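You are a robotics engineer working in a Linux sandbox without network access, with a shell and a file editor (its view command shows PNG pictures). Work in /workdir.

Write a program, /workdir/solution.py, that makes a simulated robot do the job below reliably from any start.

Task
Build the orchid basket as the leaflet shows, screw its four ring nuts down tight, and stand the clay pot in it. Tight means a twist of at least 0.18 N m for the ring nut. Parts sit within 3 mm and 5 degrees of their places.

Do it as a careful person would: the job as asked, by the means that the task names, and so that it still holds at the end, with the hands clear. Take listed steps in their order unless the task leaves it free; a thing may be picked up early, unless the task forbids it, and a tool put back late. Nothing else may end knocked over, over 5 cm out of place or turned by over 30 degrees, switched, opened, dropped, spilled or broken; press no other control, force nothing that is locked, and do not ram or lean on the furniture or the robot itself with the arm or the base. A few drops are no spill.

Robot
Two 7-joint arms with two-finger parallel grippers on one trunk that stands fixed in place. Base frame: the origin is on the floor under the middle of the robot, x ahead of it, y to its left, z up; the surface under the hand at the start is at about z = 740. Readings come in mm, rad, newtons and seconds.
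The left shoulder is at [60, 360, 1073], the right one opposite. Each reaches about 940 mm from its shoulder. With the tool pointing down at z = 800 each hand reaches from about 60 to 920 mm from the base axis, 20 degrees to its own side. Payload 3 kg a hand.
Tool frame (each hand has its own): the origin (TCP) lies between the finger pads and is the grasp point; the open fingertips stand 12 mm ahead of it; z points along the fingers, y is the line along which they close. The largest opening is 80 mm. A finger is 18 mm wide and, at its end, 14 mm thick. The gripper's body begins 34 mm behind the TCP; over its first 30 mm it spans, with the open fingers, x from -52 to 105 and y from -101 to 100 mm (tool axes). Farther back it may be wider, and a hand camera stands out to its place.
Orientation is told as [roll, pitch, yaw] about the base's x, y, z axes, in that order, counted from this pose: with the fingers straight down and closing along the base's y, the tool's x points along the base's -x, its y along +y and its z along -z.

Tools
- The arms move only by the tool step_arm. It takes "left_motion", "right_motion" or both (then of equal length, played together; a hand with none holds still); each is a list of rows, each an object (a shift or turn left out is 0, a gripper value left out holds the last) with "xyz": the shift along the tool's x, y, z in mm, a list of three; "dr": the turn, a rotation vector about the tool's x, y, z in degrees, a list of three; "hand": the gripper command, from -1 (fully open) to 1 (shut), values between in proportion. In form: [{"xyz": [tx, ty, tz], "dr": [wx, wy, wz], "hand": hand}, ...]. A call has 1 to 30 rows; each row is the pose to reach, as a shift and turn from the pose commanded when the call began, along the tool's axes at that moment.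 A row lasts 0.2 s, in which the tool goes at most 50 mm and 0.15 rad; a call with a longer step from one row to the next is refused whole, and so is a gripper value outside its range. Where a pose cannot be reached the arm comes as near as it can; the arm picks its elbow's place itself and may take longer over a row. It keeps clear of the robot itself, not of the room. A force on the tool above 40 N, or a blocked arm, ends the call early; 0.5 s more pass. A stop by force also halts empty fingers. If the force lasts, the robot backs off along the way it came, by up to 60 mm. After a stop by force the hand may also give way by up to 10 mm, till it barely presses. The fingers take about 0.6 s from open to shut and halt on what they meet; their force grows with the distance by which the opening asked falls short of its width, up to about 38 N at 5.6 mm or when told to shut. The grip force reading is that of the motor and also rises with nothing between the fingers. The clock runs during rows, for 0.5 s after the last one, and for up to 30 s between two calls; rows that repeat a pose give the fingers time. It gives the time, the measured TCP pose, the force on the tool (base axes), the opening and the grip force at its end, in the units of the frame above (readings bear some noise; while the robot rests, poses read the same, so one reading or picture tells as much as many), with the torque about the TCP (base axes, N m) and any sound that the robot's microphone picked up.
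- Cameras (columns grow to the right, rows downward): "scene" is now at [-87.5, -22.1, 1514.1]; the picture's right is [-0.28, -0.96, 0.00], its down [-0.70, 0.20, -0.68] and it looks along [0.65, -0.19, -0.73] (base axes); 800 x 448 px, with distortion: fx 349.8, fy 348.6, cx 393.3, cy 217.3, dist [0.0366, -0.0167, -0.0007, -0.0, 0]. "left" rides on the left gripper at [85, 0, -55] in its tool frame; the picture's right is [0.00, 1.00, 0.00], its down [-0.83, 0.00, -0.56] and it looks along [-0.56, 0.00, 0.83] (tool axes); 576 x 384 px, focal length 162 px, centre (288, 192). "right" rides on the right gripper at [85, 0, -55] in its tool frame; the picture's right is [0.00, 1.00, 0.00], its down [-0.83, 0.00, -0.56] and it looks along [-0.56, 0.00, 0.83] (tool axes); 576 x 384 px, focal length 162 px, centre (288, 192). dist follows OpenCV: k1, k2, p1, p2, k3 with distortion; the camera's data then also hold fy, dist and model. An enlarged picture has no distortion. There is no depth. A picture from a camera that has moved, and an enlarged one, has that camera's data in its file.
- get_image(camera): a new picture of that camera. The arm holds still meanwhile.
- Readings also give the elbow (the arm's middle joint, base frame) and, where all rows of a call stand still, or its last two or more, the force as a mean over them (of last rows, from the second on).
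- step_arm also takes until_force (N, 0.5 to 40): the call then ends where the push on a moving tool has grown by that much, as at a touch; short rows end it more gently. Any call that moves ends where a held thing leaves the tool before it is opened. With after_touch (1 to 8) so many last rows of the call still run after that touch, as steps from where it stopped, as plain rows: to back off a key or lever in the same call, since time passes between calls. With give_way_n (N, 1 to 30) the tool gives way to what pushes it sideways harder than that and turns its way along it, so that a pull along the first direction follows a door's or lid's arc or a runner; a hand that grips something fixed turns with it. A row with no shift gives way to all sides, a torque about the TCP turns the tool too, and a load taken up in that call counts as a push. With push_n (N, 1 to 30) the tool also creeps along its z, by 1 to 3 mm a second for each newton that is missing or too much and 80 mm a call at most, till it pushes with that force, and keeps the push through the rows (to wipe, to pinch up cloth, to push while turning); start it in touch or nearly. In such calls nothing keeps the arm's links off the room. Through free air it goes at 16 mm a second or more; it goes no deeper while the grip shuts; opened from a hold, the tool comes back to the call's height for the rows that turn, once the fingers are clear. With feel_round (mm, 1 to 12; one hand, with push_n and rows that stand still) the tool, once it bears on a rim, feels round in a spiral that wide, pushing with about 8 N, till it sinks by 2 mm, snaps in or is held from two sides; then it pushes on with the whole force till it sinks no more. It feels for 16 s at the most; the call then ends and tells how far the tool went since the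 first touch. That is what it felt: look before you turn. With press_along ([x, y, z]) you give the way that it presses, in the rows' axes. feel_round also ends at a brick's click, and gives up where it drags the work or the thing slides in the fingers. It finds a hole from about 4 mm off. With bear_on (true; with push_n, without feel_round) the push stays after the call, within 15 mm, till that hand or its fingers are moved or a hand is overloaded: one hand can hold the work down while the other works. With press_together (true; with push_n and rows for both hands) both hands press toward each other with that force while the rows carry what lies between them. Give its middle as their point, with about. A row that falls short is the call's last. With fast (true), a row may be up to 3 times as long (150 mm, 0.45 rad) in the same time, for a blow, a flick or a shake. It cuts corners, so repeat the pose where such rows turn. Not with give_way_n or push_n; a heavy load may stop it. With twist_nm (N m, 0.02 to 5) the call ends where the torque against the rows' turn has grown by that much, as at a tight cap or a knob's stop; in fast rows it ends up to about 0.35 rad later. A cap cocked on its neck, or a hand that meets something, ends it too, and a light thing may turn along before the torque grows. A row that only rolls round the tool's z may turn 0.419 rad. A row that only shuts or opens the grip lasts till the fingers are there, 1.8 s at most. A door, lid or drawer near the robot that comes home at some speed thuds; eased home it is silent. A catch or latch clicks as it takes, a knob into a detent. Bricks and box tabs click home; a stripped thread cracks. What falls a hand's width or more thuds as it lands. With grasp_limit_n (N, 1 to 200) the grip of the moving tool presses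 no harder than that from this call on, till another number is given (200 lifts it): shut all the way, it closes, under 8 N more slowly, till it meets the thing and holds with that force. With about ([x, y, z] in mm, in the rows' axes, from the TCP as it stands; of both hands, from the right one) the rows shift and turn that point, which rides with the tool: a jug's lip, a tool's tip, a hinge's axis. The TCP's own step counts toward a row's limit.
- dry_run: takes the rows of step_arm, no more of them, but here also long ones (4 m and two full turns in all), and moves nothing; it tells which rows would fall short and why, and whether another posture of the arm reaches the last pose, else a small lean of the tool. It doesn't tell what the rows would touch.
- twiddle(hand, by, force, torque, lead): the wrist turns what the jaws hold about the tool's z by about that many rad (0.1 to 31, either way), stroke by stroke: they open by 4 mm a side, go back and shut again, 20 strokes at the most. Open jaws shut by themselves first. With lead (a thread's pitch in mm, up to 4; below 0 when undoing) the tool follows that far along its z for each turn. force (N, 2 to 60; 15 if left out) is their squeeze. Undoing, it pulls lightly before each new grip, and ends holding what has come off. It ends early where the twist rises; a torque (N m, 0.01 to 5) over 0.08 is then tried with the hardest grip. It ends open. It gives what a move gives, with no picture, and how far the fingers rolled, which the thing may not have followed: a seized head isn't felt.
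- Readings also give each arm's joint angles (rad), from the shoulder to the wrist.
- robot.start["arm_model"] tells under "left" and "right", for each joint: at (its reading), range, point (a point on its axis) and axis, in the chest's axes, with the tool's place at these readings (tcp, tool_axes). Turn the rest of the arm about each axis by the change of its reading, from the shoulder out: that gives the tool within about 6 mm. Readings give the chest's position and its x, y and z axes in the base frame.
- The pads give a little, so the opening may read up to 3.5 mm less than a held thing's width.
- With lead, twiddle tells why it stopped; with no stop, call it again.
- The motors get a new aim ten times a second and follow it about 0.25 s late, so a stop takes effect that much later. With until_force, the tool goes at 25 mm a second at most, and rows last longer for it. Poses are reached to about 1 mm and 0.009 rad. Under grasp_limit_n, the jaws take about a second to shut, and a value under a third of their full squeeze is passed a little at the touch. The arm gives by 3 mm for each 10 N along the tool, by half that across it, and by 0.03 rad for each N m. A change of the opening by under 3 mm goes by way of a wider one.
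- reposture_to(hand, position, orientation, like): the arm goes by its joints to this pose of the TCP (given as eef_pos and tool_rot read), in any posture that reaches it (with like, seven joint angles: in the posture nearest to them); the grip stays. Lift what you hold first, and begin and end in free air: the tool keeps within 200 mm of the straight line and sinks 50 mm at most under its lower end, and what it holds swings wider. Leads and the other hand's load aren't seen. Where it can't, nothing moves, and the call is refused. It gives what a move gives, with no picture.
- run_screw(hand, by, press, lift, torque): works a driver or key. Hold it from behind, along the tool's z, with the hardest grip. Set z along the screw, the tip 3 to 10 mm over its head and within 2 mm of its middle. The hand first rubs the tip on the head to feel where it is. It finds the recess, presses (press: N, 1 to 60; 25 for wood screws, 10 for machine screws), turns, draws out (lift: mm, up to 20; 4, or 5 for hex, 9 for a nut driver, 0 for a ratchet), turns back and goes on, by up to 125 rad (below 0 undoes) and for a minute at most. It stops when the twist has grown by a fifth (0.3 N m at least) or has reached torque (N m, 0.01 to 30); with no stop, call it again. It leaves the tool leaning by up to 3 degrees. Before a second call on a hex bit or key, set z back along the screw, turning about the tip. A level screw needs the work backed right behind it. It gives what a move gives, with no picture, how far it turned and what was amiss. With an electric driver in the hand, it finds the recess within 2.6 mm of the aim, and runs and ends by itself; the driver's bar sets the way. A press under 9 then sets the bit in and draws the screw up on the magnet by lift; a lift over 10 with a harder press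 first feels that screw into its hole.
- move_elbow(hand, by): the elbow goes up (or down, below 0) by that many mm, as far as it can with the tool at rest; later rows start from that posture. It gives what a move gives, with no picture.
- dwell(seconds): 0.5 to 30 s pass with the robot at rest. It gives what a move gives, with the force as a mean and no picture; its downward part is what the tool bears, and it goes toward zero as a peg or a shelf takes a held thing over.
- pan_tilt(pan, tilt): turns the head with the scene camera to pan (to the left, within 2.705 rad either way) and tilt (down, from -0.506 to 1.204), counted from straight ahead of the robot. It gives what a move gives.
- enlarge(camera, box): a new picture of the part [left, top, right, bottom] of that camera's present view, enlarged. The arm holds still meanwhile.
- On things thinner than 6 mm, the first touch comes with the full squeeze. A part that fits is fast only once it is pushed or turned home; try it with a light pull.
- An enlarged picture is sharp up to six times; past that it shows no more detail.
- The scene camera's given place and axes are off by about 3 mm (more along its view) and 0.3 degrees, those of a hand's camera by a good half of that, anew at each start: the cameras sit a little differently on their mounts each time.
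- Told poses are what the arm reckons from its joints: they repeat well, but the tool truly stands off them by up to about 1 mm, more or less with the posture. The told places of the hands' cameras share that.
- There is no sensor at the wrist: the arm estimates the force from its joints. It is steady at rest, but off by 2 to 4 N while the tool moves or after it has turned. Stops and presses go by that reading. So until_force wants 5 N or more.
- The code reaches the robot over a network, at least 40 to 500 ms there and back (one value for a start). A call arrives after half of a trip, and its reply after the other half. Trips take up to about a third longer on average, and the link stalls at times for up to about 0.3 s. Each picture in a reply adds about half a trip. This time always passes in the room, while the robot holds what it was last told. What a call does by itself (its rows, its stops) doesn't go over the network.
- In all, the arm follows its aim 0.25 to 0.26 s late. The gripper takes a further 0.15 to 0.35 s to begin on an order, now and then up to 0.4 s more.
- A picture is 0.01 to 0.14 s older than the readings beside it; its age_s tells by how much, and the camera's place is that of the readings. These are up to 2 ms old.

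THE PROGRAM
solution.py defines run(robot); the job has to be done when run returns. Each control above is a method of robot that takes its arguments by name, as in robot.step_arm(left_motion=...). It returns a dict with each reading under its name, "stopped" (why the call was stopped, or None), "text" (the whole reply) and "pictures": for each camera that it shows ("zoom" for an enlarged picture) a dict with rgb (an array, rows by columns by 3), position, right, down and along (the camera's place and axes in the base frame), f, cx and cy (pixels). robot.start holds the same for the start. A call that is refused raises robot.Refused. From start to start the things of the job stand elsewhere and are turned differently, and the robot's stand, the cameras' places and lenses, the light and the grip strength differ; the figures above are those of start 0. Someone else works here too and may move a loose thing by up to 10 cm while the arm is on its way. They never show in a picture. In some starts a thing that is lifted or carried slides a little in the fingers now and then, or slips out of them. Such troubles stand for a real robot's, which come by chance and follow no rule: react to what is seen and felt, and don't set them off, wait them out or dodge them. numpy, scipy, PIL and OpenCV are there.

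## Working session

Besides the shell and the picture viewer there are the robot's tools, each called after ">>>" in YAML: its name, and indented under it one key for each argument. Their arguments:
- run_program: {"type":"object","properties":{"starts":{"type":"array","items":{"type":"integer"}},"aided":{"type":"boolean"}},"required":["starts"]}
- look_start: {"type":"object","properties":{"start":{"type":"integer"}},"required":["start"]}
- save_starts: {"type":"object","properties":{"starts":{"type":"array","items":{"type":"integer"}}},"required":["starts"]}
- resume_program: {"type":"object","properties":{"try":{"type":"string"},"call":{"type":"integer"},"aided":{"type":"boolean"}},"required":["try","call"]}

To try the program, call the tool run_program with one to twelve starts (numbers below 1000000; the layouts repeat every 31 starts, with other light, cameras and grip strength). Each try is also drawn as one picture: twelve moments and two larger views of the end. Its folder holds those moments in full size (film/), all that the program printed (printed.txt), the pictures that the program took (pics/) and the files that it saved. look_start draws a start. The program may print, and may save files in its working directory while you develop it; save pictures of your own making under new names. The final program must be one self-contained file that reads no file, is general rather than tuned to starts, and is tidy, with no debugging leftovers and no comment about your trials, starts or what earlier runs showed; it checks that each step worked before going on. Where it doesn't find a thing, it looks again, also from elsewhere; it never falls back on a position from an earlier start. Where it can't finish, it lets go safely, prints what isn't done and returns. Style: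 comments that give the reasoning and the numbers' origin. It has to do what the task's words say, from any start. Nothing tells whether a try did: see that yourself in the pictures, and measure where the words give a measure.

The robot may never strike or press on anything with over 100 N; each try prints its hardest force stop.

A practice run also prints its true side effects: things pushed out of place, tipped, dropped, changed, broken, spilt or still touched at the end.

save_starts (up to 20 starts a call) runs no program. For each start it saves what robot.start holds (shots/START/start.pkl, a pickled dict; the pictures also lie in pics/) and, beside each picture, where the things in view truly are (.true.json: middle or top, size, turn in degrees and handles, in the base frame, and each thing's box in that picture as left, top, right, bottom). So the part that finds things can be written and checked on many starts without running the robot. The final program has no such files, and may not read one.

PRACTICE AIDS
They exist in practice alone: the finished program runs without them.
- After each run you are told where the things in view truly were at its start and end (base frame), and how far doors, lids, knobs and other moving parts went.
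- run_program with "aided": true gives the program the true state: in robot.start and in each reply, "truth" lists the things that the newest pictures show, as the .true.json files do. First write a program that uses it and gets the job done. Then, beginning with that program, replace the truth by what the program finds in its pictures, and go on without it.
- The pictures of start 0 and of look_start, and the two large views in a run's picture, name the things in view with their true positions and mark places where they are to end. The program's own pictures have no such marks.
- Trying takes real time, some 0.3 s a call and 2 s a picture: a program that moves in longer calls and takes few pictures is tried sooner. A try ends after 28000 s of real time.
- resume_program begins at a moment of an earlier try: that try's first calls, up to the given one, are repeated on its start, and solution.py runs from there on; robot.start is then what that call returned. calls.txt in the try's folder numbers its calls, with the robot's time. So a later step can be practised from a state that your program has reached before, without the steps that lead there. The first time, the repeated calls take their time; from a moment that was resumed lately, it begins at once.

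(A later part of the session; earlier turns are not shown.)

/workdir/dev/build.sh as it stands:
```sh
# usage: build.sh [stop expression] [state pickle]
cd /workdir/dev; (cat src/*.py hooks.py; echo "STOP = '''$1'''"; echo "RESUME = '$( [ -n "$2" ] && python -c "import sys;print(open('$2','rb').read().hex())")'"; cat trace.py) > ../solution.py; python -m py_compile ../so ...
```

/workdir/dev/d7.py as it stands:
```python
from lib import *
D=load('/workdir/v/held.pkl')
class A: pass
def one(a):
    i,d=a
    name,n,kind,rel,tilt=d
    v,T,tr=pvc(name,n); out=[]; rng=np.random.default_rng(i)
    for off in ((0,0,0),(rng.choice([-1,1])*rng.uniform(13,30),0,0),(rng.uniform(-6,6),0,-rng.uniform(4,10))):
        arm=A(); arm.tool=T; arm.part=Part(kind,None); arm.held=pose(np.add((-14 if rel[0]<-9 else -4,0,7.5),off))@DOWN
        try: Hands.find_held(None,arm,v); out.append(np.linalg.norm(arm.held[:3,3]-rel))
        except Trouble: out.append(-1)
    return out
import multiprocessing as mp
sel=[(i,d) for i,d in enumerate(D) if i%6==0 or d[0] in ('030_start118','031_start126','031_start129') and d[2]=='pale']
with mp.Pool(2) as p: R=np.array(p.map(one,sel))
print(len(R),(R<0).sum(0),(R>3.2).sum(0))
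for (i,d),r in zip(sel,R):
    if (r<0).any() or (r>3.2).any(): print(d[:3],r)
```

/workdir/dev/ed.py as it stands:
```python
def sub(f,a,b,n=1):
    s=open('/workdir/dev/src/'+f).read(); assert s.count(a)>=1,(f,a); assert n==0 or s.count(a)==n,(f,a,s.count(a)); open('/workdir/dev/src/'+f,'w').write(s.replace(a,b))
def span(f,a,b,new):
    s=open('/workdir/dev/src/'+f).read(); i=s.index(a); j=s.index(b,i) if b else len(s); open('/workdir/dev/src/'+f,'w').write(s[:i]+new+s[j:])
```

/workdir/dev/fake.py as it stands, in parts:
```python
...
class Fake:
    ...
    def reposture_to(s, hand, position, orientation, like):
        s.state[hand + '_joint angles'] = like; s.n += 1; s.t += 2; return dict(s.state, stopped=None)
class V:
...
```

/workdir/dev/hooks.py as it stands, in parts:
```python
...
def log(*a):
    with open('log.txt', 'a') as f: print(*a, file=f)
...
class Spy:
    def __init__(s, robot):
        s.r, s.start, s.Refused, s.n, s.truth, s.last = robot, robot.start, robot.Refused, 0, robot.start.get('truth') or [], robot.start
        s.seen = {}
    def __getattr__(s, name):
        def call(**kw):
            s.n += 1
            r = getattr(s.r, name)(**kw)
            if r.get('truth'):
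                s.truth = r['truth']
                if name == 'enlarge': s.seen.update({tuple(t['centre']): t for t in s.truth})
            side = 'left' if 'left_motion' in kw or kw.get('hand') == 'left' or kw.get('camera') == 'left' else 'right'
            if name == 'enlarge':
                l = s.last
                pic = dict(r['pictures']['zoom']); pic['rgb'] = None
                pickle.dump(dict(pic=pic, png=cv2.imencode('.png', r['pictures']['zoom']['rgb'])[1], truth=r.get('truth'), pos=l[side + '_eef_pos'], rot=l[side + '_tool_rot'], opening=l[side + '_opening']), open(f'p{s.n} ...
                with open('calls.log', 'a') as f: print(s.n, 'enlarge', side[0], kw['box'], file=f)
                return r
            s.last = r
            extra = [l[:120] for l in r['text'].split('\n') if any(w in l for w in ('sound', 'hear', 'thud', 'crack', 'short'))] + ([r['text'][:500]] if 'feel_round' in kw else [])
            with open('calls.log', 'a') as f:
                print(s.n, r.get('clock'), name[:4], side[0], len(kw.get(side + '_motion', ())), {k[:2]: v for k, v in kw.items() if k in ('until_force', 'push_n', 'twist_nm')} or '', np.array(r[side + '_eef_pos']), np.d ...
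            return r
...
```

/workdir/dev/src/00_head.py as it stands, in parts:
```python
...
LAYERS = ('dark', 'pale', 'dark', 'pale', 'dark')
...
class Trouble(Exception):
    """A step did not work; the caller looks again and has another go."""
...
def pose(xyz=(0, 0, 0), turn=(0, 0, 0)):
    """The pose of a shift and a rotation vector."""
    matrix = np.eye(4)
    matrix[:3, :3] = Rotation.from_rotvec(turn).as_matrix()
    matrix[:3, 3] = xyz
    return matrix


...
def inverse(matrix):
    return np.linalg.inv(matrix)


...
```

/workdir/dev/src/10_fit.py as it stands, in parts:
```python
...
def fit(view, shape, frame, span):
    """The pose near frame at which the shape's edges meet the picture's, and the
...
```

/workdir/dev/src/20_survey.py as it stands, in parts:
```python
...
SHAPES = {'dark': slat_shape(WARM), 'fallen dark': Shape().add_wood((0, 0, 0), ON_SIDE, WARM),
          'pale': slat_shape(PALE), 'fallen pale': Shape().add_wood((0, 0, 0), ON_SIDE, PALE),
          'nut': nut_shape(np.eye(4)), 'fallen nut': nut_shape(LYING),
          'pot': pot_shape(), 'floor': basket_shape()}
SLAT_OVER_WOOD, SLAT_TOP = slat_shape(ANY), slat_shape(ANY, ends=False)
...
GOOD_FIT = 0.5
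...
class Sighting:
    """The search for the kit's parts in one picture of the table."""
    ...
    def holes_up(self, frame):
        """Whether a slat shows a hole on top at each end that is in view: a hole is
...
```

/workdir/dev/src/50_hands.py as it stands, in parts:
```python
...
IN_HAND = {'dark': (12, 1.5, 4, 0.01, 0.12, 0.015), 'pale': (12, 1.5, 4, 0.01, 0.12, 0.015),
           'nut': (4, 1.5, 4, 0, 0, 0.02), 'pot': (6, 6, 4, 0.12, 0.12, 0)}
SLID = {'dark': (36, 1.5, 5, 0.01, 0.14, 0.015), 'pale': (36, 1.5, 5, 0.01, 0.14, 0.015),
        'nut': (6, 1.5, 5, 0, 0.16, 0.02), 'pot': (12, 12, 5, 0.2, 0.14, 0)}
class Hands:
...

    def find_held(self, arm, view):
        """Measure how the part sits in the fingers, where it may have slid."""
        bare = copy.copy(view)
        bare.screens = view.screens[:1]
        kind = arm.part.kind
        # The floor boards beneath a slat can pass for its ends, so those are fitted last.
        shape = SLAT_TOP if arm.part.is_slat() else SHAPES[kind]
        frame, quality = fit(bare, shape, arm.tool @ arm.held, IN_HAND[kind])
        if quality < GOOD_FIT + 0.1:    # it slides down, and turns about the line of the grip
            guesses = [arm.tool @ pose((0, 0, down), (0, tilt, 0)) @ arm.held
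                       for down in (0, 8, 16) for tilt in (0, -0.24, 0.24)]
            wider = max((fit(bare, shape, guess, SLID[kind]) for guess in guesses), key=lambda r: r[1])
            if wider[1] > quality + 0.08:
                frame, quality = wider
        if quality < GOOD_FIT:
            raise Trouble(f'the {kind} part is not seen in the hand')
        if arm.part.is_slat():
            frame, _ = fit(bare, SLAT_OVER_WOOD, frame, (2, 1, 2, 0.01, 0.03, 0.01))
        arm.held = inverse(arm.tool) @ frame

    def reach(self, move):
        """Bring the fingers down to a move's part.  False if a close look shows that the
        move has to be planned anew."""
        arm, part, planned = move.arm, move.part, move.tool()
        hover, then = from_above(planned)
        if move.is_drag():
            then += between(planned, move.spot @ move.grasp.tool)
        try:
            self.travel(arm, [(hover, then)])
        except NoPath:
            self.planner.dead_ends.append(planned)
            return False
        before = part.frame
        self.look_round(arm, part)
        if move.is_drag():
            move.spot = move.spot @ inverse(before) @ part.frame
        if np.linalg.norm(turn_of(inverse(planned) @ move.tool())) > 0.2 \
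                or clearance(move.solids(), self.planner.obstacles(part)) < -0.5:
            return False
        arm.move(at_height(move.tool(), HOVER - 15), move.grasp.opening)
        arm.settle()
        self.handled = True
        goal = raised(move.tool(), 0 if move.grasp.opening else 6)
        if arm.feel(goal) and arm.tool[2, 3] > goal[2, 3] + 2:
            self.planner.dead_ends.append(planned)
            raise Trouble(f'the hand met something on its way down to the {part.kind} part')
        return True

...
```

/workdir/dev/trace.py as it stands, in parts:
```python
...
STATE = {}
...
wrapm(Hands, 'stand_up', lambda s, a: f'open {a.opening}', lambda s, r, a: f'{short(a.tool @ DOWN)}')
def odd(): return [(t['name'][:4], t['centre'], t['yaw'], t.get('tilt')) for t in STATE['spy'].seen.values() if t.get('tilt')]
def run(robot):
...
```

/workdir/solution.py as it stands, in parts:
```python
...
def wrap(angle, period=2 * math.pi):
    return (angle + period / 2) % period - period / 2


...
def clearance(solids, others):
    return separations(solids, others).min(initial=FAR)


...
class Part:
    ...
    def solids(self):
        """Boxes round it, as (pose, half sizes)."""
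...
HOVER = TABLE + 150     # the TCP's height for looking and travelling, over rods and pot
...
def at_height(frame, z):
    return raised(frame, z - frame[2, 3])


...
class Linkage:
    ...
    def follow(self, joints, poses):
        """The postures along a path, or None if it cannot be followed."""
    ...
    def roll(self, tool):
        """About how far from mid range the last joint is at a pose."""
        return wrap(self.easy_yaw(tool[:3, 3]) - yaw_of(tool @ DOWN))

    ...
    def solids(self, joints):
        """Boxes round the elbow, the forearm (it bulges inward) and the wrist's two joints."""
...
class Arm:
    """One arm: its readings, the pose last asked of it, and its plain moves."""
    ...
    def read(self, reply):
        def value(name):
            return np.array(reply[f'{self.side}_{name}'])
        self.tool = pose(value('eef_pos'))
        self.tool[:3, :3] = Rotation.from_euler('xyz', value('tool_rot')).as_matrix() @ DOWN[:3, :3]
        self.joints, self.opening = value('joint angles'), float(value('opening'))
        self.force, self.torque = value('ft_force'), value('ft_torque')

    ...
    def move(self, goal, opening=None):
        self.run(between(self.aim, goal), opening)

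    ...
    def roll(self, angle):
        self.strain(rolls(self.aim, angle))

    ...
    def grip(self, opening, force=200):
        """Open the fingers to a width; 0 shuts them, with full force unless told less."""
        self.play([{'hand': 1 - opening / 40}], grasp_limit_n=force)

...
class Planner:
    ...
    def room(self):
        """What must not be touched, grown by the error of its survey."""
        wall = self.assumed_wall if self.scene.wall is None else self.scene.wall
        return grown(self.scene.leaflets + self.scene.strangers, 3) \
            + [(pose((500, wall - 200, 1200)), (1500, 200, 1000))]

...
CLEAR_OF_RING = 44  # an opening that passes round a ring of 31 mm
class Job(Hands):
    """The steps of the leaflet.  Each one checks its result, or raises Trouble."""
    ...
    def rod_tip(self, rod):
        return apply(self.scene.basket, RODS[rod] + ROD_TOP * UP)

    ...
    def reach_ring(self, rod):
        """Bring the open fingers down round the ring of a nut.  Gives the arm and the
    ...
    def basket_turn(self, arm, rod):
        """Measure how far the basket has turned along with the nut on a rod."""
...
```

```bash
cd /workdir/dev; export OMP_NUM_THREADS=1 OPENBLAS_NUM_THREADS=1; cat > e1.py <<'EOF'
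from ed import *
span('50_hands.py', "    def find_held(self, arm, view):", "    def reach(self, move):", '''    def find_held(self, arm, view):
        """Measure how the part sits in the fingers, where it may have slid."""
        bare = copy.copy(view)
        bare.screens = view.screens[:1]
        kind, sight = arm.part.kind, Sighting(bare)

        def attempt(slide, span):
            guess = arm.tool @ slide @ arm.held
            if kind not in LAYERS:
                return fit(bare, SHAPES[kind], guess, span)
            # The boards beneath a slat can pass for its ends, so its holes have to place it.
            frame, quality = fit(bare, SLAT_TOP, guess, span)
            return frame, quality - 0.18 * (not sight.holes_up(frame))
        frame, quality = attempt(pose(), IN_HAND[kind])
        if quality < GOOD_FIT + 0.1:    # it slides down, and turns about the line of the grip
            slides = itertools.product((0, -22, 22) if kind in LAYERS else (0,), (0, 8, 16), (0, -0.24, 0.24))
            wider = max((attempt(pose((along, 0, down), (0, tilt, 0)), SLID[kind])
                         for along, down, tilt in slides), key=lambda r: r[1])
            if wider[1] > quality + 0.08:
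                frame, quality = wider
        if quality < GOOD_FIT:
            raise Trouble(f'the {kind} part is not seen in the hand')
        if kind in LAYERS:
            frame, _ = fit(bare, SLAT_OVER_WOOD, frame, (2, 1, 2, 0.01, 0.03, 0.01))
        arm.held = inverse(arm.tool) @ frame

''')
sub('50_hands.py', "SLID = {'dark': (36, 1.5, 5, 0.01, 0.14, 0.015), 'pale': (36, 1.5, 5, 0.01, 0.14, 0.015),", "SLID = {'dark': (12, 1.5, 5, 0.01, 0.14, 0.015), 'pale': (12, 1.5, 5, 0.01, 0.14, 0.015),")
EOF
python e1.py; time python d7.py
```

```text
73 [0 2 0] [0 1 0]
('029_start111', 91, 'dark') [ 0.9  19.14  0.87]
('031_start126', 131, 'pale') [ 1.43 -1.    1.46]
('031_start126', 292, 'pale') [ 1.3  -1.    1.27]
real	2m35.753s
user	4m44.514s
sys	0m7.015s
```

```bash
cd /workdir/dev; export OMP_NUM_THREADS=1 OPENBLAS_NUM_THREADS=1; grep -n "SLAT_TOP\|PATIENCE\|def follow\|NoPath" src/*.py; grep -E "^(6[0-9][0-9]|7[0-9][0-9]) " ../runs/031_start126/calls.log | sed -n '/^69[0-9] /,/^73[0-9] /p' | cut -c1-130 | head -50; grep -n "turn_home\|tighten" ../runs/031_start126/log.txt | cut -c1-120
```

```text
src/00_head.py:40:class NoPath(Trouble):
src/20_survey.py:8:SLAT_OVER_WOOD, SLAT_TOP = slat_shape(ANY), slat_shape(ANY, ends=False)
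src/30_arm.py:108:    def follow(self, joints, poses):
src/50_hands.py:22:    def follow(self, arm, route):
src/50_hands.py:45:        raise NoPath(f'the {arm.side} arm has no clear path')
src/50_hands.py:111:            frame, quality = fit(bare, SLAT_TOP, guess, span)
src/50_hands.py:135:        except NoPath:
src/60_job.py:17:PATIENCE = 14       # so many failed steps in a row end the job
src/60_job.py:134:        except NoPath:
src/60_job.py:430:        patience = PATIENCE
src/60_job.py:434:                patience = min(patience + 0.25, PATIENCE)
690 1265.5 step r 1  [520.2  29.8 860.1] [-0.3 -0.2 97.1] o 5.5 F [-5.6 -3.2 19.7] Tz 0.01  
691 enlarge r [99, 0, 576, 318]
692 1268.6 step r 1  [520.4  30.1 859.8] [-0.5 -0.2 85.9] o 5.5 F [-2.8 -1.2 19.4] Tz 0.21  
693 1269.4 step r 1  [520.7  30.1 859.7] [-0.1 -0.2 74.4] o 5.5 F [-4.  -1.6 21.1] Tz 0.12  
694 enlarge r [42, 0, 576, 356]
695 1272.2 step r 1  [520.8  29.8 859.7] [-0.2 -0.4 63. ] o 5.5 F [-2.7 -1.8 20.2] Tz 0.01  
696 1272.9 step r 1  [520.9  29.7 859.7] [-0.2 -0.4 51.6] o 5.5 F [-2.2 -1.2 20.6] Tz 0.0  
697 enlarge r [0, 0, 576, 384]
698 1275.0 step r 1  [521.1  29.6 859.7] [-0.1 -0.4 39.9] o 5.5 F [-2.3 -1.9 21.2] Tz 0.03  
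699 1275.8 step r 1  [521.2  29.5 859.6] [ 0.  -0.4 28.7] o 5.5 F [-2.3 -1.2 20.4] Tz -0.01  
700 enlarge r [0, 0, 576, 384]
701 1281.7 step r 1  [521.3  29.5 859.6] [ 0.  -0.4 17.1] o 5.5 F [-1.3 -1.9 20.6] Tz -0.03  
702 1282.5 step r 1  [521.6  29.7 859.7] [ 0.3 -0.4  5.7] o 5.5 F [-3.2 -4.8 20.9] Tz -0.05  
703 enlarge r [0, 0, 576, 384]
704 1283.7 step r 1  [519.7  28.2 859.7] [0.1 0.  5.8] o 5.7 F [2.8 0.2 1.4] Tz -0.08  
705 1284.9 step r 1  [518.6  28.3 859.8] [0.1 0.1 5.8] o 43.5 F [-1.   0.4  0.6] Tz -0.14  
706 1285.7 step r 1  [519.   28.4 866.9] [0.1 0.  5.8] o 43.5 F [-1.3  0.9  0.2] Tz -0.25  
707 1287.8 step r 8  [519.   28.6 867.3] [   0.4    0.2 -173.8] o 43.5 F [ 0.6  0.5 -0.5] Tz 0.09  
708 1291.3 step r 1  [519.1  28.9 867.4] [   0.2   -0.1 -174.2] o 5.7 F [ 0.7  0.5 -1.3] Tz 0.12  
709 1292.1 step r 1  [519.2  28.9 867.4] [   0.2   -0.1 -174.2] o 5.7 F [-1.2 -1.2  5. ] Tz 0.11  
710 1292.9 step r 1  [519.2  28.9 867.7] [   0.1    0.  -174.2] o 5.7 F [-2.2 -2.7 10.9] Tz 0.09  
711 1293.6 step r 1  [519.4  28.9 867.2] [   0.     0.3 -174.1] o 5.7 F [-2.6 -2.  15.5] Tz 0.15  
712 1294.4 step r 1  [520.1  29.1 865.1] [   0.1    0.3 -174.2] o 5.7 F [-2.  -1.3 15.7] Tz 0.12  
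713 1295.2 step r 1  [520.5  29.2 863.1] [   0.1    0.3 -174.2] o 5.7 F [-1.6 -1.8 14.6] Tz -0.04  
714 1296.0 step r 1  [520.6  29.4 861.7] [   0.1    0.4 -174.2] o 5.7 F [-2.2 -1.9 14.8] Tz 0.08  
715 1296.7 step r 1  [520.8  29.4 860.1] [   0.1    0.4 -174.2] o 5.7 F [-2.5 -2.7 15.4] Tz 0.22  
716 1297.7 step r 1  [520.8  29.4 859.9] [   0.     0.4 -174.3] o 5.5 F [-0.9 -3.3 16.6] Tz 0.22  
717 1298.5 step r 1  [520.8  29.5 859.8] [   0.     0.4 -174.3] o 5.5 F [-2.5 -4.1 20.1] Tz 0.22  
718 1299.2 step r 1  [520.8  29.2 859.7] [  0.    0.4 174.6] o 5.5 F [-1.8 -3.5 21. ] Tz 0.2  
719 1300.0 step r 1  [520.8  29.  859.6] [  0.1   0.4 163.3] o 5.7 F [-1.4 -3.8 21.2] Tz 0.21  
720 enlarge r [243, 149, 576, 371]
721 1301.2 step r 1  [520.9  28.7 859.9] [ -0.2   0.2 152.6] o 5.7 F [-2.2 -3.4 19.2] Tz 0.17  
722 1301.9 step r 1  [520.2  29.6 859.8] [  0.    0.3 141.2] o 5.9 F [-3.9 -3.7 21.2] Tz 0.35  
723 enlarge r [222, 99, 576, 335]
724 1304.3 step r 1  [519.7  28.8 859.7] [  0.3   0.3 141. ] o 5.7 F [2.1 0.8 0.1] Tz 0.24  
725 1305.5 step r 1  [519.6  28.7 859.6] [  0.1   0.1 140.9] o 43.7 F [-0.4  1.1 -1.1] Tz 0.02  
726 1306.5 step r 2  [519.1  28.5 904.8] [  0.1   0.1 140.9] o 79.8 F [ 0.5  1.1 -1.8] Tz 0.08  
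727 enlarge r [241, 110, 526, 300]
728 1309.0 step r 7  [346.4 -43.6 905. ] [  -0.1    0.  -166.5] o 79.8 F [0.2 1.4 0. ] Tz 0.15  
729 enlarge r [53, 0, 503, 300]
730 enlarge r [204, 153, 384, 273]
199:559 tighten t=1126.5 real 2172
207:590    turn_home False open 5.7 turned 10.98 F [-2.4 -2.  19.9] z 859.8
210:612    turn_home True open 8.0 turned 11.36 F [-2.3 -2.2 22.4] z 859.7
212:616 tighten t=1185.8 real 2428
220:646    turn_home False open 5.5 turned 10.93 F [-4.4  1.4 19.9] z 859.8
223:669    turn_home True open 8.0 turned 11.31 F [-1.  -2.2 21.9] z 859.8
225:673 tighten t=1245.0 real 2678
233:703    turn_home False open 5.5 turned 10.97 F [-3.2 -4.8 20.9] z 859.7
236:723    turn_home True open 5.9 turned 11.22 F [-3.9 -3.7 21.2] z 859.8
238:727 tighten t=1306.5 real 2901
245:754    turn_home False open 5.7 turned 10.90 F [-11.7   0.2  21.6] z 859.7
248:775    turn_home True open 7.1 turned 11.27 F [-0.6 -1.1 18.8] z 859.8
```

```bash
cd /workdir/dev; export OMP_NUM_THREADS=1 OPENBLAS_NUM_THREADS=1; python - <<'EOF'
s=open('hooks.py').read()
s=s.replace("('sound', 'hear', 'thud', 'crack', 'short')","('sound', 'hear', 'thud', 'crack', 'short', 'leant', 'touch ')")
s=s.replace("            s.last = r\n","            s.last = r\n            h = r.get('hardest press of base, trunk or arm so far')\n            if h != getattr(s, '_h', None): s._h = h; log(s.n, 'HARDEST', h)\n")
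s=s.replace("s.seen = {}","s.seen = {}; s._h = None")
open('hooks.py','w').write(s)
s=open('trace.py').read()
s=s.replace("def odd():", '''_rep = Arm.reposture
def rep(s, j):
    q = s.joints; r = _rep(s, j); e = np.abs(j - s.joints).max()
    if e > 0.06: log(STATE['spy'].n, 'REPOSTURE', r, s.side, f'{e:.2f}', q.round(2).tolist(), j.round(2).tolist(), s.joints.round(2).tolist())
    return r
Arm.reposture = rep
_armrun = Arm.run
def armrun(s, poses, opening=None):
    p = s.linkage.follow(s.joints, poses); _armrun(s, poses, opening)
    J = STATE['job']; c = clearance(s.linkage.solids(s.joints), J.planner.room())
    if p and np.abs(p[-1] - s.joints).max() > 0.15 or c < -3: log(STATE['spy'].n, 'DRIFT', s.side, len(poses), p and p[-1].round(2).tolist(), s.joints.round(2).tolist(), f'room {c:.0f}')
Arm.run = armrun
def odd():''')
open('trace.py','w').write(s)
EOF
cat > tighttest.py <<'EOF'


# ======== tightness test (development only)
_add_pot = Job.add_pot
def rel(job, rod):
    T = STATE['spy'].truth; tip = job.rod_tip(rod)
    n = min((t for t in T if 'nut' in t['name']), key=lambda t: math.hypot(*(np.array(t['centre'][:2]) - tip[:2])))
    b = next(t for t in T if 'basket' in t['name']); return n['yaw'] - b['yaw'], b['yaw']
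def add_pot2(self):
    if not STATE.get('tested'):
        STATE['tested'] = True
        for rod in range(4):
            arm, _ = self.reach_ring(rod); a = rel(self, rod); arm.grip(0, 12); o = [arm.opening]
            for _ in range(3):
                arm.roll(0.07); o.append(arm.opening)
            arm.grip(CLEAR_OF_RING); arm.move(at_height(arm.aim, HOVER + 15), 80); self.basket_turn(arm, rod); b = rel(self, rod)
            log(STATE['spy'].n, 'TIGHT', rod, 'nut advanced', -wrap(b[0] - a[0], 360), 'basket turned', -wrap(b[1] - a[1], 360), o)
    _add_pot(self)
Job.add_pot = add_pot2
EOF
python fake.py 2 24 2>&1 | cut -c1-200; sed -i 's/return dict(s.state, stopped=None)$/return dict(s.state, stopped=None)/' fake.py; sh build.sh; cat tighttest.py >> ../solution.py; python -m py_compile ../solution.py
```

```text
2 [430.   0.] room 60 front 145 calls 549 t 873 cpu 14 nur* nur* dar* flr* par* DRAG DRAG dal* [The basket is built.]
24 [475. 120.] room 60 front 146 calls 502 t 812 cpu 7 dal* nur* flr* DRAG dal* DRAG [The basket is built.]
```

```bash
cd /workdir/dev; python - <<'EOF'
s=open('tighttest.py').read()
s=s.replace("    T = STATE['spy'].truth; tip = job.rod_tip(rod)\n","    T = STATE['spy'].truth; tip = job.rod_tip(rod)\n    if not any('nut' in t['name'] for t in T) or not any('basket' in t['name'] for t in T): return math.nan, math.nan\n")
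open('tighttest.py','w').write(s)
EOF
sh build.sh; cat tighttest.py >> ../solution.py; python -m py_compile ../solution.py
```

```text
(no output)
```

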